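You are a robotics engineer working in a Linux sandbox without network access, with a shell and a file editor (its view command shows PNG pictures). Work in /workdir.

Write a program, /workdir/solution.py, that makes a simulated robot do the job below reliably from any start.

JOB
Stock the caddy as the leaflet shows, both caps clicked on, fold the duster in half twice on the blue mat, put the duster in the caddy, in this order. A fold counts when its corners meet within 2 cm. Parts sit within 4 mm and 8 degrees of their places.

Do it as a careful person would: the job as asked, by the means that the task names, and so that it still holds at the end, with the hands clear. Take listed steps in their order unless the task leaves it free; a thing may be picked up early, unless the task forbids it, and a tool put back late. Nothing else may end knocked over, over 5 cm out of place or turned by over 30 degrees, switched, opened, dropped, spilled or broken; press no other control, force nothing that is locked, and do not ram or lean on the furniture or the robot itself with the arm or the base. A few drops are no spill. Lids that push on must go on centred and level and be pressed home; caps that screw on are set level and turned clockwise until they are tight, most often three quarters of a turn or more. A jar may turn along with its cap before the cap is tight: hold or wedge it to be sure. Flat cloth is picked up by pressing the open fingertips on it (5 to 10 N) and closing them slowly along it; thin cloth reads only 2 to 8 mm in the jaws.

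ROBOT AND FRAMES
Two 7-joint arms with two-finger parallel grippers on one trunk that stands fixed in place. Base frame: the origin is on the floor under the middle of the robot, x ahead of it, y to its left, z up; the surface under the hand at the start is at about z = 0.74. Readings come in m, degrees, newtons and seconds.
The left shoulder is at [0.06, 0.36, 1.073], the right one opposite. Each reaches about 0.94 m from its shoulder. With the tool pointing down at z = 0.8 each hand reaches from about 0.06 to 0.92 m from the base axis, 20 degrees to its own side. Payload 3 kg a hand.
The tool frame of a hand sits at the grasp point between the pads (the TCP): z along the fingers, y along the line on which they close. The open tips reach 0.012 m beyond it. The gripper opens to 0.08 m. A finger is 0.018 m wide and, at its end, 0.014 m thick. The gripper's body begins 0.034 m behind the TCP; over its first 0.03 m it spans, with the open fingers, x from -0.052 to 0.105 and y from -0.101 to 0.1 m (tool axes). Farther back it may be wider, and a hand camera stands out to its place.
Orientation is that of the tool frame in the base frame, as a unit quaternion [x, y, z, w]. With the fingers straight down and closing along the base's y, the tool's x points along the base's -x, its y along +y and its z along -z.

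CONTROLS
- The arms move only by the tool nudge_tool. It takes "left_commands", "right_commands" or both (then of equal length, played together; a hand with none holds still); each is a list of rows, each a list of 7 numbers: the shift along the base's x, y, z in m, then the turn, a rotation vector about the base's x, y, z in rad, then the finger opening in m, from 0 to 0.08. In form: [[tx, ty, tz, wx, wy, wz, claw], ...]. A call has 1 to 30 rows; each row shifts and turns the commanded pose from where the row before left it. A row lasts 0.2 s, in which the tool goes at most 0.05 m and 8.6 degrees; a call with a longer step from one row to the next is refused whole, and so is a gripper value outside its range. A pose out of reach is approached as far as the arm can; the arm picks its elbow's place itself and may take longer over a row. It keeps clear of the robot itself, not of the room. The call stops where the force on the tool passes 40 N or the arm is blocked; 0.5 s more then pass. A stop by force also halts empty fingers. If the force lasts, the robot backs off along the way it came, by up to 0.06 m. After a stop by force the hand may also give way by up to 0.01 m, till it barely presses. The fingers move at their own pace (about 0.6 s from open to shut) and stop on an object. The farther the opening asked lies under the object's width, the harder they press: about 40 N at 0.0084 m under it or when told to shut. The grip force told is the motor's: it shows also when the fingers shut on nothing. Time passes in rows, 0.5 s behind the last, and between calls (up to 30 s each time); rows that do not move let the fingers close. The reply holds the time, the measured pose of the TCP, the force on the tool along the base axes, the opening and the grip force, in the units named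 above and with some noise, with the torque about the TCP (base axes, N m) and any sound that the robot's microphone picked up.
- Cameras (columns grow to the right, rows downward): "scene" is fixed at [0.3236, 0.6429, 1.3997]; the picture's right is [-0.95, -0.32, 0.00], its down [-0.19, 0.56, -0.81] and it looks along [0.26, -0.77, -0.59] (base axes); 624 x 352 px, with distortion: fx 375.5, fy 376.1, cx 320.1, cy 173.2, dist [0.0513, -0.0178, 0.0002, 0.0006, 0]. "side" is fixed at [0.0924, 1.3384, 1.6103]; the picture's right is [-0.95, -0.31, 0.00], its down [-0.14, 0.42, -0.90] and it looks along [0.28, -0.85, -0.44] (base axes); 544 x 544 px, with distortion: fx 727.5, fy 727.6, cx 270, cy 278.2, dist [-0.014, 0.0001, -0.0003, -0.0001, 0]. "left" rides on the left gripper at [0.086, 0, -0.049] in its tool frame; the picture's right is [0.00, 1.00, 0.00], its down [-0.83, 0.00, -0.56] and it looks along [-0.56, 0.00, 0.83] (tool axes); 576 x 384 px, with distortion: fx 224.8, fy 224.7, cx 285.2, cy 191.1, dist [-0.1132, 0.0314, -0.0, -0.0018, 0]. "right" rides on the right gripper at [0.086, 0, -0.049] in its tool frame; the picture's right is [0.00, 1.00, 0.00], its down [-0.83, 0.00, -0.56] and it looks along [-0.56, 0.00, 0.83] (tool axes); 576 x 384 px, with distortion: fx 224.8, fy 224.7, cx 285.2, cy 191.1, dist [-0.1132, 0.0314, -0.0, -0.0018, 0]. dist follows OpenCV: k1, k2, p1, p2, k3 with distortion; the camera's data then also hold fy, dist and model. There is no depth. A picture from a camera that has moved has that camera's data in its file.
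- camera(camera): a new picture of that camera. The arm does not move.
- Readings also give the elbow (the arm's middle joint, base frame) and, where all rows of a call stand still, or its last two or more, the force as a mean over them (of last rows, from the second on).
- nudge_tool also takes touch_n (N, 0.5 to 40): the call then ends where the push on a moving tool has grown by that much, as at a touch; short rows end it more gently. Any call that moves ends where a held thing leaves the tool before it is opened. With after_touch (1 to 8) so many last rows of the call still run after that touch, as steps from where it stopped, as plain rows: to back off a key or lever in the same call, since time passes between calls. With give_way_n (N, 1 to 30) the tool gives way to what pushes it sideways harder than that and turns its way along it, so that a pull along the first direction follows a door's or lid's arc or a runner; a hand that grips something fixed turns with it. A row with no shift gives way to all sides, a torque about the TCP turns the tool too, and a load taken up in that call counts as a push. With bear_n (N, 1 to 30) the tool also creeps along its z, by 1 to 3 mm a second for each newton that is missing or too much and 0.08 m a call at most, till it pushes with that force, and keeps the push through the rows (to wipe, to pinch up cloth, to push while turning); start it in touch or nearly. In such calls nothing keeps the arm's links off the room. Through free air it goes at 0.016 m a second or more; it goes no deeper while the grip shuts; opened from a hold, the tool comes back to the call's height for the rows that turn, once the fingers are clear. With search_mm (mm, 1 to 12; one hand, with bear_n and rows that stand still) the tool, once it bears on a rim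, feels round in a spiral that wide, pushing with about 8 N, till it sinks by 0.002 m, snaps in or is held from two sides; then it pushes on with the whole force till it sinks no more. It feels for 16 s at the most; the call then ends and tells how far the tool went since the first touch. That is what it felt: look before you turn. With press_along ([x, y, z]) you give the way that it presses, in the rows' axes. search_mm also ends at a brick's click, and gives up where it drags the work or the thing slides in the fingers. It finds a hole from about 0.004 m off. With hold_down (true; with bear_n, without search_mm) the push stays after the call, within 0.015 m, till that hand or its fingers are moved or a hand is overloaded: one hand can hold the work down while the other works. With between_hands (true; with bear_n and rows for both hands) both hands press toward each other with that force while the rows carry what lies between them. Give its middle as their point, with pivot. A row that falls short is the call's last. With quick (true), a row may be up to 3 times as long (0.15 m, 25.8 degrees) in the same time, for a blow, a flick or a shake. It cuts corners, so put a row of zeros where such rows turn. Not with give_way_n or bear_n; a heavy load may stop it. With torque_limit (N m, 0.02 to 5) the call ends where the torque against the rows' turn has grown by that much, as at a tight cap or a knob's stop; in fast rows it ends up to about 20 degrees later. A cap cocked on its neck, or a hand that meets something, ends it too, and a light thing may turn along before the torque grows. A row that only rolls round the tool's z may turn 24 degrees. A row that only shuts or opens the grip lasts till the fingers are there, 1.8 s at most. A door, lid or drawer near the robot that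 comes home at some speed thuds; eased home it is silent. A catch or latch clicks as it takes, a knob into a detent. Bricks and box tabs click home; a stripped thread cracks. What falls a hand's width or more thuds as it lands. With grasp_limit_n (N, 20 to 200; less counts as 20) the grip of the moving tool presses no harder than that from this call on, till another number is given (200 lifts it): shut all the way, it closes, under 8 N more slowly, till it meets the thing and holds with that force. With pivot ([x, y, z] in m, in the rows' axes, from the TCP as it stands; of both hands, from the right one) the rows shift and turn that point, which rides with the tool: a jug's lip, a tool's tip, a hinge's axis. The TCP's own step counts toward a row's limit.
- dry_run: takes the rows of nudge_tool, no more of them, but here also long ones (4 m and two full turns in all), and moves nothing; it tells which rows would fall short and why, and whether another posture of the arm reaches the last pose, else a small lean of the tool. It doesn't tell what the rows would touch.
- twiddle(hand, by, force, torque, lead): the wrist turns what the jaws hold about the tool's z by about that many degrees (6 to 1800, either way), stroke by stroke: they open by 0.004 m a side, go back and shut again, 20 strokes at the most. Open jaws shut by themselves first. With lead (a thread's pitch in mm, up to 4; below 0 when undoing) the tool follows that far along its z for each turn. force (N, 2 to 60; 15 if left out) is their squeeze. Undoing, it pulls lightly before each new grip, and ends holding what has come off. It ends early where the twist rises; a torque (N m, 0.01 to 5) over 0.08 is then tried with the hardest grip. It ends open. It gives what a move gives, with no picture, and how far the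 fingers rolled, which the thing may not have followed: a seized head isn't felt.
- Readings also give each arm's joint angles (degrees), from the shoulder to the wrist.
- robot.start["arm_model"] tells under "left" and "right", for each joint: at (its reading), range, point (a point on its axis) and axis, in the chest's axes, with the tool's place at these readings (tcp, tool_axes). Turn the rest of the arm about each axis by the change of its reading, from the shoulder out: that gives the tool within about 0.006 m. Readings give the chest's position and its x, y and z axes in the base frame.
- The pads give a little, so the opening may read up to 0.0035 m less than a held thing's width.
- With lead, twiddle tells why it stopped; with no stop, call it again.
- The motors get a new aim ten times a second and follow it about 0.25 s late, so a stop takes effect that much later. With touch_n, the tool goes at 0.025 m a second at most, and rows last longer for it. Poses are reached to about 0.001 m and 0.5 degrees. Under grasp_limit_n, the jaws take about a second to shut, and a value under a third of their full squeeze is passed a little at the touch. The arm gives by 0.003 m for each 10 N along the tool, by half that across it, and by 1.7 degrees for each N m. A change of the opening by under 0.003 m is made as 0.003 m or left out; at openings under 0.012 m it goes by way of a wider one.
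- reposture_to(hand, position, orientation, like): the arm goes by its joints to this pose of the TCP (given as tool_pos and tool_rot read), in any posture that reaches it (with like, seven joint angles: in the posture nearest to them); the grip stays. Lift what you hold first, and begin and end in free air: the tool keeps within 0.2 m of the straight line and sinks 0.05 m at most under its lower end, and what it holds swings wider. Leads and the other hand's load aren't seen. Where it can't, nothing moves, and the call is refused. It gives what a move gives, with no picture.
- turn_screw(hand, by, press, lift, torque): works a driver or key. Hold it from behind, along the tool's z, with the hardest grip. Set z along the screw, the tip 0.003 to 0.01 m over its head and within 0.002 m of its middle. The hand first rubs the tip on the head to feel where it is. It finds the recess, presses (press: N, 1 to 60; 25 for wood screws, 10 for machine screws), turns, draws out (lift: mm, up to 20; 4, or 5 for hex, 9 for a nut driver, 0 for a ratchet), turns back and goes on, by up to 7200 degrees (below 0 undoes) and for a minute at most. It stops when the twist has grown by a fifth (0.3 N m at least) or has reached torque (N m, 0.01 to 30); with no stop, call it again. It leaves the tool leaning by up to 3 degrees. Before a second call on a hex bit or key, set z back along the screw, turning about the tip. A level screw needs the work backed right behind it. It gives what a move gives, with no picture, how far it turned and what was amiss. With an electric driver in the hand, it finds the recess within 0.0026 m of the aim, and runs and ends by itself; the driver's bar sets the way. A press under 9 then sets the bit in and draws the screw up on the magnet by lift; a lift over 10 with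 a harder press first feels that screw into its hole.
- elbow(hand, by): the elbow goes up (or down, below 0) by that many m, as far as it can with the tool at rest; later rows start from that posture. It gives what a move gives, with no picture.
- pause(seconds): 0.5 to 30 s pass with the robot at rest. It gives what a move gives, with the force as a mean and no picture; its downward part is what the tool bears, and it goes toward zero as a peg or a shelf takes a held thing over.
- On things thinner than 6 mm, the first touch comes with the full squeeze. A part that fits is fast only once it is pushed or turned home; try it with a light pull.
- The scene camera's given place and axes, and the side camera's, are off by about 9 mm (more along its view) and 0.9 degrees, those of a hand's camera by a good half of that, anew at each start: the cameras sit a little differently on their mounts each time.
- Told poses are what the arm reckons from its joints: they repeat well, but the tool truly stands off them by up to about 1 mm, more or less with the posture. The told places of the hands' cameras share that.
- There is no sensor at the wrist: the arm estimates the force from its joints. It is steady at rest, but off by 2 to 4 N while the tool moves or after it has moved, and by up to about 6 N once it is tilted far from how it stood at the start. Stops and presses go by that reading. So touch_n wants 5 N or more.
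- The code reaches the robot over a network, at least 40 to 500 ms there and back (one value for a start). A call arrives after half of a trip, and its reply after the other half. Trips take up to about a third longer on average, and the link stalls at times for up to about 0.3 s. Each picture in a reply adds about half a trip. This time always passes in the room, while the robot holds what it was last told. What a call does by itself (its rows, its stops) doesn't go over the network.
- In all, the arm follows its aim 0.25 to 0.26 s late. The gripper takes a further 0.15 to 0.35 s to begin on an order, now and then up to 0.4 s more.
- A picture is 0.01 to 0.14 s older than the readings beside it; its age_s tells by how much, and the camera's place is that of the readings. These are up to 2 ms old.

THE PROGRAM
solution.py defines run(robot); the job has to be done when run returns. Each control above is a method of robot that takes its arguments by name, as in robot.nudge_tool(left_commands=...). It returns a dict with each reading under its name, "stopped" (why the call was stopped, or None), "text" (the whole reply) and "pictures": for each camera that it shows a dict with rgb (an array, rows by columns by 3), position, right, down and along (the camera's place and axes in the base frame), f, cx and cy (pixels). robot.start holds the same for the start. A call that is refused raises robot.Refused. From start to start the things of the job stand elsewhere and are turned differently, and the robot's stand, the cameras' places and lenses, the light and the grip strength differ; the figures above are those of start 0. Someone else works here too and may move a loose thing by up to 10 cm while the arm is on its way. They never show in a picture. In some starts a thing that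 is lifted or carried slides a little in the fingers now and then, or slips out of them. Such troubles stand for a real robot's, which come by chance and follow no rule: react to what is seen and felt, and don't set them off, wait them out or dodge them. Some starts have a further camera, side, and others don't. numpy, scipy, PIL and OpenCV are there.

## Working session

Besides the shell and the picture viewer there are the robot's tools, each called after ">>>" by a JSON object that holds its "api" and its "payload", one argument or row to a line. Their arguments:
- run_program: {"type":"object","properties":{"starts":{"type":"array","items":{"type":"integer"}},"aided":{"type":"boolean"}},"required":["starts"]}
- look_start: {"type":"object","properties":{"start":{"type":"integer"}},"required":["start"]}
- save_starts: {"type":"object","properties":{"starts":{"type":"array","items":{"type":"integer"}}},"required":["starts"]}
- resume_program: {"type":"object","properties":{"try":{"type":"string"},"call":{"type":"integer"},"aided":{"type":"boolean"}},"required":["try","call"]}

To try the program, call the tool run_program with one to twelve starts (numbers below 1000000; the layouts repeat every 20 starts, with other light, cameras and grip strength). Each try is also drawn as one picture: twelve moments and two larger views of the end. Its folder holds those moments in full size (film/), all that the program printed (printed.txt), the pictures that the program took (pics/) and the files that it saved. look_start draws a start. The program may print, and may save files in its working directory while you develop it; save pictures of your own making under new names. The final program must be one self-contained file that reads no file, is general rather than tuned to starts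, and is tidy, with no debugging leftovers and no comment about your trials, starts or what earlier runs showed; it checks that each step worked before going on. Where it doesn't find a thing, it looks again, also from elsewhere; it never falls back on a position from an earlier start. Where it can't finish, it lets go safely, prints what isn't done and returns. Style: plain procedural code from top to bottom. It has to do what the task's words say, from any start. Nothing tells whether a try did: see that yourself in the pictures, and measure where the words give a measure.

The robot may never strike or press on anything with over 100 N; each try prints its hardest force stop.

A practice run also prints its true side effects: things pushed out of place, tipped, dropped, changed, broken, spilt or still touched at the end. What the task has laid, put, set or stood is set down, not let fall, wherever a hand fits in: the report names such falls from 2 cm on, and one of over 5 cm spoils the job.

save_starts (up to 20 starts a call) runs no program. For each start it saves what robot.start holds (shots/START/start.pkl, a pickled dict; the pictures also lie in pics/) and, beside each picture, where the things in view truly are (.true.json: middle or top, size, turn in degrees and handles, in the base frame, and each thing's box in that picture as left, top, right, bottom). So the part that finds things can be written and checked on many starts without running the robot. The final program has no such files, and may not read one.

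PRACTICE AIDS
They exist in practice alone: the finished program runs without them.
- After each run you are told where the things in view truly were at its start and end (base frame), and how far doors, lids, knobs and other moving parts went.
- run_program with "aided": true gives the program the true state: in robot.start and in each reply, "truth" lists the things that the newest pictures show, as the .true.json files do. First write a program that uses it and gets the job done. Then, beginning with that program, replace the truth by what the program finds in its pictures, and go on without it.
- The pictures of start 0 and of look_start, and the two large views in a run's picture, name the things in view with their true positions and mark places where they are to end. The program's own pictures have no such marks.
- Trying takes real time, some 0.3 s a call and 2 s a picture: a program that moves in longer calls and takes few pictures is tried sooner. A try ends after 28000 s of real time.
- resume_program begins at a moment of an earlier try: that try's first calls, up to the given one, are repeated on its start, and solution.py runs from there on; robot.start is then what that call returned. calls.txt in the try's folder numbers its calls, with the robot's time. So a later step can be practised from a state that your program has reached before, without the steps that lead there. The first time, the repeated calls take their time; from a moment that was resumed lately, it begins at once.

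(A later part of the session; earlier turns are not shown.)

```bash
cd /workdir && cat src/d_stock.py
```

```text
# ---------------------------------------------------------------- keeping the hand clear

# The hand as boxes in the tool frame: from x, to x, half the width in y, from and to how far behind the TCP.
HAND_BOXES = [(-0.024, 0.024, 0.103, 0.034, 0.11), (-0.033, 0.033, 0.103, 0.06, 0.15),
              (-0.053, 0.0, 0.022, 0.044, 0.1), (0.0, 0.107, 0.02, 0.038, 0.1)]
HAND_CORNERS = np.vstack([grid(box[:2], (-box[2], box[2]), (-box[3], -box[4])) for box in HAND_BOXES])
SHELF_CORNER = np.array([0.2, -0.03])            # of the shelves beside the table, from the mat's near right corner


def arm_points(hand, place, along):
    """Where the wrist and the elbow come to be, and the side to which the forearm bulges."""
    knuckle = place - 0.207 * along - SHOULDERS[hand]
    outward = unit(knuckle - (knuckle @ along) * along)
    wrist = knuckle - 0.088 * outward
    span, way = np.linalg.norm(wrist), unit(wrist)
    ahead = (span ** 2 + 0.327 ** 2 - 0.393 ** 2) / (2 * span)
    elbow = ahead * way + np.sqrt(max(0.327 ** 2 - ahead ** 2, 0)) * unit(UP - way[2] * way)
    return wrist + SHOULDERS[hand], elbow + SHOULDERS[hand], np.cross(along, outward) * np.sign(SHOULDERS[hand][1])


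def spare_reach(hand, place, angles):
    """How far the arm is from being stretched or folded up in this pose; negative where it cannot take it."""
    yaw, lean = np.append(angles, 0)[:2]
    if abs(yaw - middle_yaw(hand, place)) > 150 - abs(lean):
        return -1.0
    wrist = arm_points(hand, place, facing(*np.ravel(angles)).apply(UP))[0]
    span = np.linalg.norm(wrist - SHOULDERS[hand])
    return min(0.705 - span, span - 0.24)


def wrist_balls(hand, place, along):
    """Balls (x, y, z, radius) that fill the wrist and the forearm."""
    wrist, elbow, bulge = arm_points(hand, place, along)
    back = unit(elbow - wrist)
    return np.array([(*(place - behind * along), 0.048) for behind in (0.13, 0.16, 0.19, 0.22, 0.25)]
                    + [(*wrist, 0.06), (*(wrist + 0.06 * bulge), 0.05), (*(wrist + 0.06 * bulge + 0.1 * back), 0.04),
                       (*(wrist + 0.2 * back), 0.065)])


def arm_balls(hand, place, angles):
    """The whole hand and forearm as balls, for the other hand to keep clear of."""
    turn = facing(*np.ravel(angles))
    skin = np.vstack([grid(np.linspace(low, high, 3), np.linspace(-half, half, int(half / 0.015) + 1), (-near, -far))
                      for low, high, half, near, far in HAND_BOXES])
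    return np.vstack([np.c_[place + turn.apply(skin), np.zeros(len(skin))],
                      wrist_balls(hand, place, turn.apply(UP)) + (0, 0, 0, 0.022)])


def clearance(hand, place, angles, opening, points):
    """How near the hand and the forearm come to points or balls."""
    turn = facing(*np.ravel(angles))
    local = turn.inv().apply(points[:, :3] - place)
    fingers = [(-0.01, 0.01, opening / 2 + 0.015, -TIP, 0.01), (-0.012, 0.012, opening / 2 + 0.028, 0.01, 0.04)]
    gaps = [np.linalg.norm(points[:, :3] - ball[:3], axis=1) - ball[3] for ball in wrist_balls(hand, place, turn.apply(UP))]
    for low, high, half, near, far in HAND_BOXES + fingers:
        outside = np.abs(local - ((low + high) / 2, 0, -(near + far) / 2)) - ((high - low) / 2, half, (far - near) / 2)
        gaps.append(np.linalg.norm(np.maximum(outside, 0), axis=1) + np.minimum(outside.max(axis=1), 0))
    return np.min(gaps - points[:, 3:].sum(axis=1), initial=1.0)


def room_around(job, hand, place, angles, opening, points):
    """How near the arm comes to the points, the table and the shelves."""
    turn = facing(*np.ravel(angles))
    wrist, elbow, _ = arm_points(hand, place, turn.apply(UP))
    corners = place + turn.apply(HAND_CORNERS)
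    beyond = on_mat(job, np.vstack([corners, place - 0.26 * turn.apply(UP), wrist])) - SHELF_CORNER
    shelves = np.linalg.norm(np.maximum(beyond, 0), axis=1) + np.minimum(beyond.max(axis=1), 0)
    shelves[-2:] -= 0.052
    post = np.linalg.norm(on_mat(job, elbow) - SHELF_CORNER + 0.02) - 0.17
    return min(clearance(hand, place, angles, opening, points), shelves.min(), post, corners[:, 2].min() - TABLE)


def obstacles(job, but=()):
    """Points on the leaflet, the post of the shelves, the caddy and the parts."""
    board = board_points(np.linspace(-LEAFLET_HALF, LEAFLET_HALF, 22), np.linspace(0, 1, 16))
    prop = np.array([(0.193 - 0.1 * k, y, 0.185 * k) for y in (-0.19, 0.19) for k in np.linspace(0, 1, 8)])
    post = grid(*SHELF_CORNER, np.arange(0, 0.7, 0.015))
    rim = np.linspace(-0.09, 0.09, 13)
    caddy = np.vstack([grid(np.linspace(-0.032, 0.032, 5), rim, BLOCK_TOP), grid(TRAY_MIDDLE - 0.09, rim, 0.02),
                       grid(TRAY_MIDDLE + rim, (-0.09, 0.09), 0.02)])
    points = [placed(np.vstack([board, prop]), job["leaflet"]), placed(post, job["mat"]), placed(caddy, job["caddy"])]
    return np.vstack(points + [hull_of(name, *pose) for name, pose in job["parts"].items() if name not in but])


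def travel(job, hand, goal, angles, claw=None):
    """Goes up, across and down to the goal, on a way that keeps clear of everything; returns why it stopped."""
    angles = np.append(angles, [0, 0])[:3]
    start, start_angles, points = tool_pos(job, hand), tool_angles(job, hand), obstacles(job)
    inward = unit(mat_point(job, 0.1, 0.35) - (start + goal)[:2] / 2)
    ways = []
    for extra, aside in ((0, 0), (0.05, 0), (0, 0.07), (0.1, 0), (0.05, 0.07), (0.05, 0.14), (0.16, 0), (0.22, 0.07)):
        height = min(max(start[2], goal[2], TABLE + 0.13) + extra, max(start[2], goal[2], TABLE + 0.36)) - TABLE
        way = [(at(start, height), start_angles), (at(goal, height), angles), (goal, angles)]
        if aside:
            way[1:1] = [(at(start[:2] + aside * inward, height), start_angles), (at(goal[:2] + aside * inward, height), angles)]
        gaps = [room_around(job, hand, first + k * (last - first), first_angles + k * (last_angles - first_angles), OPEN, points)
                for (first, first_angles), (last, last_angles) in zip(way, way[1:-1]) for k in np.linspace(0, 1, 13)]
        ways.append((min(gaps), way))
        if min(gaps) >= min(0.012, gaps[0] - 0.002, gaps[-1] - 0.002):
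            break
    return follow(job, {hand: max(ways, key=lambda way: way[0])[1]}, claw=claw, rest=1) or tuck_elbow(job, hand)


def look_from(job, xy, height, yaw, lean=0.0):
    """A picture of the right hand's camera from about this pose, drawn toward the open mat where need be."""
    points, inward = obstacles(job), unit(mat_point(job, 0.15, 0.35) - xy[:2])
    for k in range(16):
        place = at(xy[:2] + 0.015 * k * inward, height)
        if room_around(job, "right", place, (yaw, lean), OPEN, points) > 0.015 and spare_reach("right", place, (yaw, lean)) > 0:
            break
    travel(job, "right", place, (yaw, lean))
    return look(job, "right")


def best_angles(job, place, opening, but, leans, lift):
    """The yaw and lean with which the right hand has most room at a place and above it."""
    points = obstacles(job, but)
    points = points[np.linalg.norm(points[:, :2] - place[:2], axis=1) < 0.35]
    yaw_now, outward = tool_angles(job, "right")[0], middle_yaw("right", place) - 45

    def merit(angles):
        reach = min(spare_reach("right", place + rise * UP, angles) for rise in (0, lift))
        if reach < 0:
            return reach - 1
        room = min(room_around(job, "right", place + rise * UP, angles, opening, points) for rise in (0, lift / 2, lift))
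        from_duster = clearance("right", place, angles, opening, job["heap"])
        bumps = sum(np.linalg.norm(place[:2] - spot[:2]) < 0.03 and np.abs(angles - tried).max() < 25 for spot, tried in job["bumps"])
        return (min(room, 0.016) + 0.3 * min(from_duster, 0.012) + 0.2 * min(reach, 0.015) - 1e-4 * abs(angles[1])
                - 1e-5 * abs(angles[0] - yaw_now) - 4e-5 * max(abs(angles[0] - outward) - 80, 0) - 0.02 * bumps)

    return max(grid(outward + np.arange(-105, 186, 7.5), leans), key=merit)


# ---------------------------------------------------------------- stocking the caddy

def find_heap(job, views):
    """Points inside the crumpled duster."""
    points = placed(grid(np.arange(0, 0.5, 0.012), np.arange(0, MAT_SIZE[1], 0.012), (0.005, 0.02, 0.035, 0.05)), job["mat"])
    pixels = [project(view, points)[:, None] for view in views]
    seen = np.array([sample(view["masks"]["seen"], own)[:, 0] for view, own in zip(views, pixels)])
    yellow = np.array([sample(view["masks"]["yellow"], own)[:, 0] for view, own in zip(views, pixels)])
    return points[(yellow * seen).sum(axis=0) > np.maximum(0.8 * seen.sum(axis=0), 1.5)]


def survey(job):
    """Finds the mat, the leaflet, the caddy and the parts, and how the right hand's camera sits on its mount."""
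    views = [make_view(job, hand, job["now"]["pictures"][hand]) for hand in HANDS]
    follow(job, {hand: [(at(tool_pos(job, hand), 0.38), None)] for hand in HANDS})
    for ahead in (0.42, 0.58, 0.32):
        follow(job, {"left": [(at((ahead, 0.32), 0.38), -70)], "right": [(at((ahead, -0.2), 0.4), (0, -15))]}, rest=1)
        views += [look(job, hand) for hand in HANDS]
        job["mat"], mat_rating = find_mat(views)
        job["caddy"], caddy_rating = find_caddy(views, (*mat_point(job, 0.25, 0.25), 0), (0.24, 0.24, 180))
        if min(mat_rating, caddy_rating) > 0.4:
            break
    else:
        raise RuntimeError("the mat or the caddy was not found")
    job["leaflet"], _ = find_leaflet(job, views)
    views += [look_from(job, mat_point(job, ahead, left), 0.26, yaw) for ahead, left, yaw in ((0.16, 0.42, 0), (0.3, 0.28, 0))]
    for _ in range(3):
        close = [look_from(job, job["caddy"][:2] + ahead * heading(yaw), height, yaw)
                 for yaw, height, ahead in ((0, 0.24, 0.0), (-75, 0.13, 0.02), (0, 0.13, 0.0), (0, 0.13, 0.07), (80, 0.13, 0.02))]
        values, share = calibrate(job, close, find_caddy(close, job["caddy"], (0.12, 0.12, 36))[0])
        print("calib", values.round(3), round(share, 2))
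        if share > 0.75:
            break
        job["caddy"], _ = find_caddy(close[-1:], job["caddy"], (0.12, 0.12, 36))
    else:
        raise RuntimeError("the holes of the caddy were not found")
    job["caddy"], job["mount"]["right"] = values[:3], values[3:]
    views = [mounted(view, values[3:]) for view in views[1:-2:2] + views[-2:] + close]
    job["mat"], _ = find_mat(views, job["mat"])
    job["leaflet"], _ = find_leaflet(job, views)
    job["heap"] = find_heap(job, views)
    job["duster"] = job["heap"].mean(axis=0)[:2] if len(job["heap"]) else mat_point(job, 0.2, 0.5)
    for name in PARTS:
        pose, rating = find_standing(job, views, name, mat_point(job, 0.3, 0.33), 0.33)
        print(name, pose[0].round(4), round(rating, 2))
        if rating > 0.2:
            job["parts"][name] = pose


def update_things(job, view, held=None):
    """Follows the caddy and the loose parts that the view shows, in case someone has moved them."""
    pose, share = fit_caddy(job, view, job["caddy"])
    outline = caddy_outline(view, job["caddy"])
    near = np.linalg.norm(view["place"][:2] - job["caddy"][:2]) < 0.22
    if near and share < 0.5 and unhidden(job, outline).mean() > 0.5:
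        pose, share = fit_caddy(job, view, match_holes(view, find_caddy([view], job["caddy"], (0.12, 0.12, 48))[0]))
        print("caddy sought", pose, share)
    if near and share > 0.6 and unhidden(job, outline).mean() > 0.4:
        job["caddy"] = pose
        job["parts"].update({name: (seat_of(job, name), UP) for name in job["stocked"]})
    for name, (foot, axis) in list(job["parts"].items()):
        rating, count = rate_part([past_others(job, view, name)], name, foot, axis)
        if name not in job["stocked"] + [held] and count[0] > 0.9 and rating[0] < 0.2:
            pose, rating = find_standing(job, [view], name, foot, 0.12)
            print("  moved?", name, pose[0].round(4), round(rating, 2))
            if rating > 0.55:
                job["parts"][name] = pose


def search_part(job, name):
    """Looks for a part from one place after another."""
    views = []
    job["parts"].pop(name, None)
    for ahead, left, yaw in ((0.14, 0.36, 0), (0.28, 0.2, 0), (0.24, 0.42, -60), (0.2, 0.36, 80), (0.08, 0.2, 20)):
        views.append(look_from(job, mat_point(job, ahead, left), 0.24, yaw))
        pose, rating = find_standing(job, views, name, mat_point(job, 0.3, 0.33), 0.38)
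        print("  search", name, pose[0].round(4), round(rating, 2))
        if len(views) > 1 and rating > 0.4:
            job["parts"][name] = pose
            return
    raise RuntimeError(f"the {name} was not found")


def seat_of(job, name):
    """Where the foot of a part belongs."""
    part = PARTS[name]
    if "on" in part:
        return seat_of(job, part["on"]) + part["seat"] / 1000 * UP
    return placed([(0, HOLES[part["hole"]][0], FLOOR)], job["caddy"])[0]


def pick_part(job, name):
    """Grips a standing part; returns its foot and axis in the tool frame, or None."""
    part = PARTS[name]
    width, grip = part["radius"] / 500, part["grip"] / 1000
    opening = width + 0.018
    hover = max(0.125, part["height"] / 1000 + 0.035)
    for _ in range(4):
        if name not in job["parts"]:
            search_part(job, name)
        before = {other: pose[0] for other, pose in job["parts"].items()}
        angles = best_angles(job, at(before[name], grip), opening, [name], (0, 10, 20, 30, -15, -30), 0.12)
        side = heading(angles[0] + 90)
        side = 0.05 * side * np.sign(side @ (mat_point(job, 0.15, 0.35) - before[name][:2])) * (angles[1] < -10)
        travel(job, "right", at(before[name][:2] + side, hover), angles, opening)
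        view = look(job, "right")
        update_things(job, view)
        pose, rating = find_standing(job, [view], name, job["parts"][name][0], 0.02)
        print("hover", name, angles.round(), pose[0].round(4), round(rating, 2))
        if rating < 0.4:
            del job["parts"][name]
            continue
        job["parts"][name] = pose
        if all(np.linalg.norm(job["parts"][other][0] - foot) < 0.006 for other, foot in before.items()):
            break
    else:
        return None

    grip = max(grip, 0.014 + 0.006 * abs(np.sin(np.radians(angles[1]))))
    if follow(job, {"right": [(at(pose[0], hover), angles), (at(pose[0], grip), angles)]}, step=0.02, rest=1):
        job["bumps"].append((pose[0], angles))
        return None
    set_claw(job, ["right"], 0, grasp_limit_n=30)
    print("  grip", tool_pos(job, "right"), jaw_width(job, "right"))
    if abs(jaw_width(job, "right") - width + 0.001) > 0.004:
        set_claw(job, ["right"], opening)
        return None
    del job["parts"][name]
    into_tool = tool_rot(job, "right").inv()
    return into_tool.apply(pose[0] - tool_pos(job, "right")) * (1, 0, 1), unit(into_tool.apply(UP) * (1, 0, 1))


def held_pose(job, held):
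    return tool_pos(job, "right") + tool_rot(job, "right").apply(held[0]), tool_rot(job, "right").apply(held[1])


def still_held(job, name):
    return jaw_width(job, "right") > 0.008


def track_held(job, view, name, held):
    """How the part lies in the fingers now: it may have slid or swung between the pads."""
    def slid(values):
        values = np.asarray(values, float)
        swing = Rotation.from_rotvec(values[..., 3:] * (0, 1, 0), degrees=True)
        return swing.apply(held[0]) + values[..., :3], swing.apply(held[1])

    def pose_of(values):
        return held_pose(job, slid(values))

    (foot, axis), share = fit_part(job, [view], name, pose_of, [np.zeros(4)], (0.0005, 0.0003, 0.0015, 0.3))
    first = share
    if share < 0.8:
        rough, _ = best_pose(lambda values: rate_part([view], name, *pose_of(values))[0],
                             (0, 0, 0.004, 0), (0.009, 0, 0.021, 40), (0.003, 1, 0.003, 5))
        starts = [rough + (x, 0, -0.6 * x, swing) for x in (-0.004, 0, 0.004) for swing in (-6, 0, 6)]
        starts += [(0, 0, down, swing) for down in (0, 0.003, 0.006) for swing in (-6, 0, 6)]
        moved, moved_share = fit_part(job, [view], name, pose_of, starts, (0.002, 0.0003, 0.003, 6))
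        if moved_share > share + 0.12:
            (foot, axis), share = moved, moved_share
    into_tool = tool_rot(job, "right").inv()
    new = into_tool.apply(foot - tool_pos(job, "right")), into_tool.apply(axis)
    print("  held", round(first, 2), round(share, 2), ((new[0] - held[0]) * 1000).round(1), (57.3 * (new[1] - held[1])).round(1))
    return new, share


def bring_over(job, held, goal, yaw):
    """The hand's place and angles that set the held part upright with its foot at the goal."""
    angles = (yaw, np.degrees(np.arctan2(-held[1][0], -held[1][2])))
    return goal - facing(*angles).apply(held[0]), angles


def push_home(job, name, held, seat):
    """Lowers the part into its hole or clicks the cap on; returns whether it is home."""
    def left_to_go():
        return held_pose(job, held)[0][2] - seat[2]

    is_cap = "on" in PARTS[name]
    job["heard"] = ""
    shift(job, "right", -(left_to_go() + 0.004) * UP, step=0.0025, touch_n=6)
    print("  touch", round(left_to_go(), 4), job["heard"], ((held_pose(job, held)[0] - seat) * 1000).round(1))
    if left_to_go() > 0.006:
        play(job, {"right": [[0] * 7] * 4}, bear_n=6, search_mm=4, press_along=[0, 0, -1])
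        shift(job, "right", -(left_to_go() + 0.004) * UP, step=0.0025, touch_n=6)
        print("  searched", round(left_to_go(), 4), job["heard"], ((held_pose(job, held)[0] - seat) * 1000).round(1))
    if is_cap and "snap" not in job["heard"] and left_to_go() < 0.006:
        shift(job, "right", -(left_to_go() + 0.011) * UP, step=0.0015, touch_n=28, grasp_limit_n=45)
        print("  pressed", round(left_to_go(), 4), job["heard"])
    return "snap" in job["heard"] if is_cap else left_to_go() < 0.006


def is_seated(job, view, name):
    """Whether the view shows the part in its place; its exact foot is noted."""
    seat = seat_of(job, name)
    (foot, _), share = fit_part(job, [view], name, lambda xy: (np.append(xy, seat[2]), UP), [seat[:2]], (0.003, 0.003), BLOCK_TOP + 0.003)
    print("  seated", name, ((foot - seat) * 1000).round(1), round(share, 2))
    return share > 0.5 and np.linalg.norm(foot - seat) < 0.004


def place_part(job, name, held):
    """Carries the held part to its place and lets go of it there."""
    part = PARTS[name]
    base = part.get("on")
    opening = part["radius"] / 500 + 0.012
    mouth = (PARTS[base]["height"] - part["seat"]) / 1000 if base else BLOCK_TOP - FLOOR
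    shift(job, "right", (TABLE + 0.118 - held_pose(job, held)[0][2]) * UP, step=0.025)
    for _ in range(4):
        if not still_held(job, name):
            break
        place, (_, lean) = bring_over(job, held, seat_of(job, name), 0)
        yaw = best_angles(job, at(seat_of(job, name), place[2] - TABLE), opening, [base], [lean], 0.06)[0]
        if travel(job, "right", *bring_over(job, held, seat_of(job, name) + (mouth + 0.015) * UP, yaw)) and still_held(job, name):
            job["bumps"].append((seat_of(job, name), (yaw, lean)))
            continue
        if not still_held(job, name):
            break
        view, planned = look(job, "right"), seat_of(job, name)
        held, _ = track_held(job, view, name, held)
        job["parts"][name] = held_pose(job, held)
        update_things(job, view, name)
        del job["parts"][name]
        seat = seat_of(job, name)
        print("  over", yaw.round(), job["caddy"].round(4))
        if np.linalg.norm(seat - planned) > 0.008:
            continue
        move(job, "right", *bring_over(job, held, seat + (mouth + 0.003) * UP, yaw), step=0.006, rest=1)
        if push_home(job, name, held, seat):
            break
        shift(job, "right", (mouth + 0.02) * UP, step=0.01)
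    else:
        raise RuntimeError(f"the {name} does not go into its place")
    set_claw(job, ["right"], opening)
    move(job, "right", at(tool_pos(job, "right"), max(0.135, tool_pos(job, "right")[2] - TABLE)), step=0.02, rest=1)


def stock_part(job, name):
    for _ in range(6):
        held = pick_part(job, name)
        if held is None:
            continue
        place_part(job, name, held)
        view = look(job, "right")
        update_things(job, view)
        if is_seated(job, view, name):
            job["stocked"].append(name)
            job["parts"][name] = (seat_of(job, name), UP)
            return
    raise RuntimeError(f"the {name} is not in its place")
```

```bash
cd /workdir && cat src/e_cloth.py
```

```text
# ---------------------------------------------------------------- spreading the duster

PINCH = 0.03                     # the opening with which the fingertips are set on the cloth
ANY_TURN = (0, 25, -25, 45, -45, 70, -70, 90, -90, 135, -135, 180)


def work_line(job):
    """How far from the mat's right edge the middle of the free part of the mat lies."""
    caddy = placed(grid((BLOCK_HALF[0], TRAY_MIDDLE - BLOCK_HALF[1]), (-BLOCK_HALF[1], BLOCK_HALF[1]), 0), job["caddy"])
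    return max((on_mat(job, caddy)[:, 1].max() + MAT_SIZE[1]) / 2, MAT_SIZE[1] - 0.18)


def work_front(job):
    """How far from the mat's near edge the spread duster is to begin."""
    return np.clip(on_mat(job, job["leaflet"])[0] - 0.35, 0.035, max(0.05, 0.31 - job["mat"][0]))


def park(job, hand):
    """Takes a hand out of the other's way."""
    if hand == "left":
        place = at((0.45, max(mat_point(job, 0, MAT_SIZE[1])[1] + 0.22, 0.38)), 0.3)
    else:
        place = at((0.45, job["mat"][1] + 0.14), 0.3)
    if np.linalg.norm(tool_pos(job, hand) - place) > 0.05:
        travel(job, hand, place, -70 if hand == "left" else 45)


def area_of(outline):
    return cv2.contourArea(outline.astype(np.float32), True)


def duster_outline(job, view, height=0.002):
    """The duster's outline, anticlockwise in steps of 2 mm, or None."""
    ahead, left = np.arange(-0.1, 0.62, 0.001), np.arange(-0.02, 0.9, 0.001)
    pixels = project(view, placed(grid(ahead, left, height), job["mat"])).reshape(len(ahead), len(left), 2)
    yellow = sample(view["masks"]["yellow"], pixels) > 0.5
    yellow = cv2.morphologyEx(yellow.astype(np.uint8), cv2.MORPH_OPEN, np.ones((3, 3)))
    yellow = cv2.morphologyEx(yellow, cv2.MORPH_CLOSE, np.ones((5, 5)))
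    contour = max(cv2.findContours(yellow, cv2.RETR_EXTERNAL, cv2.CHAIN_APPROX_NONE)[0], key=cv2.contourArea, default=None)
    if contour is None or cv2.contourArea(contour) < 3000:
        return None
    line = placed(np.c_[ahead[contour[:, 0, 1]], left[contour[:, 0, 0]], np.zeros(len(contour))], job["mat"])[:, :2]
    line = ndimage.gaussian_filter1d(line[::int(np.sign(area_of(line)))], 1.5, axis=0, mode="wrap")
    along = np.cumsum(np.linalg.norm(line - np.roll(line, 1, axis=0), axis=1))
    steps = np.arange(0, along[-1], 0.002)
    return np.c_[np.interp(steps, along, line[:, 0], period=along[-1]), np.interp(steps, along, line[:, 1], period=along[-1])]


def look_down(job, xy, height):
    """A view with the right hand's camera straight above this place."""
    angles = (165, -24)
    return look_from(job, xy - facing(*angles).apply(CAMERA_PLACE)[:2], height, *angles)


def see_duster(job, height=0.33):
    """The duster's outline as seen from above it."""
    park(job, "left")
    for _ in range(5):
        job["claw"]["right"] = OPEN
        view = look_down(job, job["duster"], height)
        outline = duster_outline(job, view)
        if outline is None:
            job["duster"] = mat_point(job, 0.2, 0.6 if on_mat(job, job["duster"])[1] < 0.4 else 0.25)
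            continue
        job["duster"] = (outline.min(axis=0) + outline.max(axis=0)) / 2
        job["view"], job["outline"] = view, outline
        if np.linalg.norm(job["duster"] - view["place"][:2]) < 0.07:
            report(job, outline)
            return outline
    raise RuntimeError("the duster was not found")


def tips_of(outline):
    """The outline's outward corners, each with how much it looks like a corner of the cloth itself."""
    def turning(reach):
        before, after = outline - np.roll(outline, reach, axis=0), np.roll(outline, -reach, axis=0) - outline
        return wrap(bearing(after.T) - bearing(before.T)), after - before

    (near, _), (middle, inward), (far, _) = turning(5), turning(11), turning(20)
    sharp = near + middle
    tips = []
    for index in np.flatnonzero((sharp == ndimage.maximum_filter1d(sharp, 15, mode="wrap")) & (middle > 25)):
        square = np.exp(-((middle[index] - 88) / 22) ** 2 - ((far[index] - middle[index] - 3) / 25) ** 2
                        - (max(middle[index] - near[index] - 8, 0) / 20) ** 2)
        tips.append({"index": index, "place": outline[index], "inward": unit(inward[index]), "turn": middle[index],
                     "corner": max(square, 0.45 * np.clip((middle[index] - 40) / 60, 0, 1))})
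    return tips


def pair_merit(outline, first, second):
    """How much it promises to lift the duster by two tips, the second of which follows the first."""
    chord = second["place"] - first["place"]
    between = np.roll(outline, -first["index"], axis=0)[:(second["index"] - first["index"]) % len(outline) + 1]
    bulge = (between - first["place"]) @ heading(bearing(chord) - 90)
    length = np.linalg.norm(chord)
    straight = np.exp(-(bulge.max() / 0.012) ** 2 - (bulge.min() / 0.025) ** 2)
    corners = first["corner"] + second["corner"] + 2 * first["corner"] * second["corner"]
    return (0.1 < length < 0.275) * (0.15 + corners) * (0.25 + straight) * (0.1 + length)


def within_reach(hand, place, angles):
    """The angles, tilted toward or away from the shoulder as far as it takes to reach the place."""
    across = np.append(heading(bearing(place - SHOULDERS[hand]) - 90), 0)
    options = []
    for tilt in (0, 8, -8, 16, -16, 24, -24, 32, 40):
        yaw, pitch, roll = (Rotation.from_rotvec(tilt * across, degrees=True) * facing(*angles) * DOWN.inv()).as_euler("ZYX", degrees=True)
        options.append(np.array([angles[0] + wrap(yaw - angles[0]), -pitch, roll]))
    return max(options, key=lambda option: min(spare_reach(hand, place, option), 0.012))


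def plan_hands(job, spots, yaws, opening, turns=(0, 180)):
    """The cost and the angles with which the hands best work at their spots, near their yaws; None if they cannot."""
    points, options = obstacles(job), {}
    for hand, spot in spots.items():
        place, options[hand] = at(spot, TIP), []
        for turn, lean in grid(turns, (0, 10, 20, -10, -20, -30)):
            off_middle = wrap(yaws[hand] + turn - middle_yaw(hand, place))
            angles = np.array([middle_yaw(hand, place) + off_middle, lean, 0])
            if (min(spare_reach(hand, place + rise * UP, angles) for rise in (0, 0.08)) > 0.005
                    and room_around(job, hand, place, angles, opening, points) > 0.008):
                askew = abs(turn if len(spots) == 2 else wrap(turn, 180))
                options[hand].append((askew / 90 + abs(lean) / 60 + abs(off_middle) / 2000, angles))
        options[hand].sort(key=lambda option: option[0])
    if len(spots) == 1:
        return next(((cost, {hand: angles}) for cost, angles in options[hand]), None)
    plans = []
    for left_cost, left in options["left"][:20]:
        balls = arm_balls("left", at(spots["left"], TIP), left)
        for right_cost, right in options["right"][:20]:
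            gap = clearance("right", at(spots["right"], TIP), right, opening, balls)
            if gap > 0.01:
                plans.append((left_cost + right_cost + 25 * max(0.03 - gap, 0), {"left": left, "right": right}))
    return min(plans, key=lambda plan: plan[0], default=None)


def plan_one_hand(job, spot, yaw, opening, turns=(0, 180)):
    """The hand that best works alone at the spot and its angles, or None."""
    plans = [(plan[0] + 0.2 * (hand == "left"), hand, plan[1][hand]) for hand in HANDS
             if (plan := plan_hands(job, {hand: spot}, {hand: yaw}, opening, turns))]
    return min(plans, key=lambda plan: plan[0])[1:] if plans else None


def hover_over(job, spots, angles, opening):
    """Brings the hands just above their spots, and the other one out of the way; returns whether they got there."""
    for hand in HANDS:
        if hand not in spots:
            park(job, hand)
    for hand in sorted(spots, reverse=True):
        first = beside(spots["left"], spots["right"]) if hand == "left" and len(spots) == 2 else spots[hand]
        if travel(job, hand, at(first, 0.1), angles[hand], opening):
            return False
    follow(job, {hand: [(at(spot, height), angles[hand]) for height in (0.1, 0.04)] for hand, spot in spots.items()}, step=0.025)
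    return all(np.linalg.norm(tool_pos(job, hand)[:2] - spot) < 0.006 for hand, spot in spots.items())


def beside(left, right):
    """Where the left hand waits while the right one comes or goes."""
    away = left + 0.12 * unit(unit(left - right) + (0, 1)) - SHOULDERS["left"][:2]
    return SHOULDERS["left"][:2] + unit(away) * np.clip(np.linalg.norm(away), 0.36, 0.76)


def press_on(job, hands, force, **options):
    """Sets the fingertips on the cloth with this force."""
    follow(job, {hand: [(at(tool_pos(job, hand), TIP + 0.001), None)] for hand in hands}, step=0.005, touch_n=6)
    play(job, {hand: [[0] * 6 + [job["claw"][hand]]] * 5 for hand in hands}, bear_n=force, **options)


def lift_to(job, hands, height, **options):
    follow(job, {hand: [(at(tool_pos(job, hand), height), None)] for hand in hands}, **options)


def pinch(job, spots, angles):
    """Pinches up the cloth at the spots; returns whether every hand has got hold of it."""
    if not hover_over(job, spots, angles, PINCH):
        return False
    for deeper in (0, 0.006, 0.012):
        empty = [hand for hand in spots if not holds_cloth(job, hand)]
        if not empty:
            break
        if deeper:
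            follow(job, {hand: [(at(spots[hand] + deeper * unit(job["duster"] - spots[hand]), 0.04), None)] for hand in empty},
                   claw=PINCH, rest=2)
        press_on(job, empty, 8)
        set_claw(job, empty, 0, rows=3, bear_n=8, grasp_limit_n=20)
        lift_to(job, empty, 0.03, step=0.01, rest=2)
        print("  pinched", job["now"]["clock"], [jaw_width(job, hand) for hand in spots])
    return all(holds_cloth(job, hand) for hand in spots)


def holds_cloth(job, hand):
    return job["claw"][hand] == 0 and jaw_width(job, hand) > 0.0008


def let_go(job, hands, opening=PINCH):
    set_claw(job, hands, opening)
    lift_to(job, hands, max(0.08, *(tool_pos(job, hand)[2] - TABLE for hand in hands)), step=0.02)


def withdraw(job, hands):
    if len(hands) == 2:
        move(job, "left", at(beside(*(tool_pos(job, hand)[:2] for hand in HANDS)), max(0.12, tool_pos(job, "left")[2] - TABLE)))
    park(job, "left")


def lay_out(job, hands):
    """Lifts the held duster till it hangs free, and draws it toward the robot while it sinks onto the mat."""
    angles = {hand: tool_angles(job, hand) for hand in hands}
    middle, line = np.mean([tool_pos(job, hand)[:2] for hand in hands], axis=0), work_line(job)
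    offsets = {hand: tool_pos(job, hand)[:2] - middle for hand in hands}
    both = len(hands) == 2
    turn = wrap(job["mat"][2] + 90 - bearing(offsets["left"])) if both else 0
    length = 0.27 if both else 0.34
    front = work_front(job)
    far = min(on_mat(job, job["leaflet"])[0] - 0.03, front + 0.11 + length)

    def poses(centre, height, share=1):
        legs = {}
        for hand in hands:
            place = at(centre + placed([(*offsets[hand], 0)], (0, 0, share * turn))[0, :2], height)
            yaw = np.clip(angles[hand][0] + share * turn, *middle_yaw(hand, place) + np.array([-115, 115]))
            legs[hand] = place, within_reach(hand, place, np.array([yaw, *angles[hand][1:]]))
        return legs

    def go(way, **options):
        return follow(job, {hand: [legs[hand] for legs in way] for hand in hands}, **options)

    start = mat_point(job, front + 0.2, line)
    go([poses(middle, 0.2, 0)] + [poses(middle + k * (start - middle), length + 0.06, k) for k in (0, 0.25, 0.5, 0.75, 1)], step=0.03)
    if both:
        offsets = {hand: 0.123 * unit(offset) for hand, offset in offsets.items()}
        go([poses(start, length + 0.06)], step=0.003, touch_n=6)
        half = np.linalg.norm(tool_pos(job, "left") - tool_pos(job, "right")) / 2 - 0.003
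        offsets = {hand: half * unit(offset) for hand, offset in offsets.items()}
        print("  stretched", round(2 * half, 3), [jaw_width(job, hand) for hand in hands], [tool_force(job, hand)[1] for hand in hands])
    go([poses(mat_point(job, far, line), length + 0.04)], step=0.03, rest=4)
    go([poses(mat_point(job, ahead, line), height) for ahead, height in
        ((far - 0.01, length), (front + length - 0.05, length - 0.05), (front + 0.025, 0.028))], step=0.025)
    job["duster"] = mat_point(job, front + length / 2, line)


def spot_inside(outline, place, depth=0.023):
    """The point nearest to the place that lies so deep inside the outline, or as deep as it can."""
    spots = place + grid(*[np.arange(-0.06, 0.061, 0.002)] * 2)
    depths = np.array([cv2.pointPolygonTest(outline.astype(np.float32), tuple(spot), True) for spot in spots])
    return spots[np.argmin(np.linalg.norm(spots - place, axis=1) + 4 * np.maximum(depth - depths, 0))]


def choose_grip(job, outline):
    """Where the hands are to take hold of the duster next, and with which angles."""
    tips = tips_of(outline)
    for tip in tips:
        tip["spot"] = spot_inside(outline, tip["place"])
        tip["trust"] = 0.4 ** sum(np.linalg.norm(tip["spot"] - spot) < 0.02 for spot in job["misses"])
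    pairs = sorted(((pair_merit(outline, first, second) * first["trust"] * second["trust"], i, k)
                    for i, first in enumerate(tips) for k, second in enumerate(tips)), reverse=True)
    plans = []
    for merit, i, k in pairs[:6]:
        for left, right in ((tips[i]["spot"], tips[k]["spot"]), (tips[k]["spot"], tips[i]["spot"])):
            way, spots = bearing(left - right), {"left": left, "right": right}
            if merit > max([0.06] + [plan[0] for plan in plans]) and abs(wrap(way - 90)) < 110:
                plan = plan_hands(job, spots, {"left": way + 180, "right": way}, PINCH, ANY_TURN)
                if plan:
                    plans.append((merit / (1 + 0.2 * plan[0] + 0.002 * abs(wrap(way - 90))), spots, plan[1]))
    print(" pairs", [round(float(m), 2) for m, i, k in pairs[:3]], [round(float(plan[0]), 2) for plan in plans])
    if plans:
        return max(plans, key=lambda plan: plan[0])[1:]
    middle = outline.mean(axis=0)
    for tip in sorted(tips, key=lambda tip: -tip["trust"] * (tip["corner"] + 8 * np.linalg.norm(tip["place"] - middle))):
        plan = plan_one_hand(job, tip["spot"], bearing(tip["inward"]), PINCH, ANY_TURN)
        if plan:
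            return {plan[0]: tip["spot"]}, {plan[0]: plan[1]}
    raise RuntimeError("the duster is out of reach")


def corners_of(outline):
    """Where the four sides of the outline meet: near right, far right, far left, near left."""
    box = cv2.boxPoints(cv2.minAreaRect(outline.astype(np.float32))).astype(float)
    box = box[::int(np.sign(area_of(box)))]
    box = np.roll(box, -np.argmax([unit(side)[0] for side in np.roll(box, -1, axis=0) - box]), axis=0)
    lines = []
    for start, end in zip(box, np.roll(box, -1, axis=0)):
        way = bearing(end - start)
        share = (outline - start) @ heading(way) / np.linalg.norm(end - start)
        inward = (outline - start) @ heading(way + 90)
        side = outline[(np.abs(share - 0.5) < 0.36) & (inward < inward.max() / 2)]
        side = side if len(side) > 5 else np.array([start, end])
        dx, dy, x, y = cv2.fitLine(1000 * side.astype(np.float32), cv2.DIST_HUBER, 0, 0.01, 0.01).ravel()
        lines.append((-dy, dx, (dx * y - dy * x) / 1000))
    lines = np.array(lines, float)
    return np.array([np.linalg.lstsq(lines[[i - 1, i], :2], lines[[i - 1, i], 2], rcond=None)[0] for i in range(4)])


def sides_of(corners):
    """The lengths of the right, far, left and near side."""
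    return np.linalg.norm(np.roll(corners, -1, axis=0) - corners, axis=1)


def missing_at(outline, corners):
    """How far each corner lies outside the outline."""
    return np.array([-cv2.pointPolygonTest(outline.astype(np.float32), tuple(corner), True) for corner in corners])


def rolled(angles, way, roll):
    """The angles rolled so that the finger that lies toward way is the higher one."""
    return np.array([*angles[:2], roll * np.sign(heading(angles[0] + 90) @ way)])


def sweep(job, ends, ways, angles):
    """One finger holds the cloth while the other strokes it out to its edge, which turns back what lies folded over."""
    starts = {hand: ends[hand] - OPEN * ways[hand] for hand in ends}
    follow(job, {hand: [(at(starts[hand], 0.06), rolled(angles[hand], ways[hand], 1.5))] for hand in ends}, claw=0.012, rest=2)
    lift_to(job, ends, 0.03)
    press_on(job, ends, 4)
    play(job, {hand: [[*0.0034 * ways[hand], 0, 0, 0, 0, opening] for opening in np.linspace(0.0188, OPEN, 10)]
               + [[0] * 6 + [OPEN]] for hand in ends}, bear_n=4)
    lift_to(job, ends, 0.07, step=0.02)


def smooth(job, end, way):
    """Strokes the cloth out to this point of its edge with one hand."""
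    spot = end - 0.06 * way
    plan = plan_one_hand(job, spot, bearing(way) + 90, OPEN)
    if plan:
        hand, angles = plan
        park(job, HANDS[hand == "left"])
        if not travel(job, hand, at(spot, 0.08), angles, 0.012):
            sweep(job, {hand: end}, {hand: way}, {hand: angles})


def smooth_corners(job, corners, which):
    for i in which:
        smooth(job, corners[i], unit(unit(corners[i] - corners[i - 1]) + unit(corners[i] - corners[i - 3])))


def lies_spread(job, outline, ears):
    """Whether the duster lies open and square to the mat, with no more than so much missing at its corners."""
    corners = corners_of(outline)
    sides = sides_of(corners)
    askew = wrap(bearing((np.roll(corners, -1, axis=0) - corners).T) - job["mat"][2], 90)
    print("  spread?", (1000 * sides).round(), askew.round(), (1000 * missing_at(outline, corners)).round())
    return (sides.min() > 0.225 and sides[1::2].min() > 0.25 and np.abs(askew).max() < 15 and np.ptp(askew) < 7
            and area_of(outline) > 0.9 * area_of(corners) and np.all(missing_at(outline, corners) < ears))


def spread_duster(job):
    """Lifts and lays out the duster until it lies flat; returns its outline."""
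    for _ in range(ROUNDS):
        outline = see_duster(job)
        if lies_spread(job, outline, 0.034):
            corners = corners_of(outline)
            sides, ears = sides_of(corners), np.flatnonzero(missing_at(outline, corners) > 0.007)
            hems = [(near, far) for near, far, side in ((0, 1, 0), (3, 2, 2)) if sides[side] < sides[1::2].mean() - 0.009]
            for near, far in hems:
                smooth(job, corners[near] + 0.012 * unit(corners[3 - near] - corners[near]), unit(corners[near] - corners[far]))
            smooth_corners(job, corners, ears)
            if hems or len(ears):
                outline = see_duster(job)
            if lies_spread(job, outline, (0.009, 0.021, 0.021, 0.009)):
                return outline
        spots, angles = choose_grip(job, outline)
        draw(job, outline, spots, angles)
        if pinch(job, spots, angles):
            lay_out(job, list(spots))
            job["misses"] = []
        else:
            job["misses"] += [spot for hand, spot in spots.items() if not holds_cloth(job, hand)]
        let_go(job, spots)
        withdraw(job, spots)
    raise RuntimeError("the duster does not lie flat")
```

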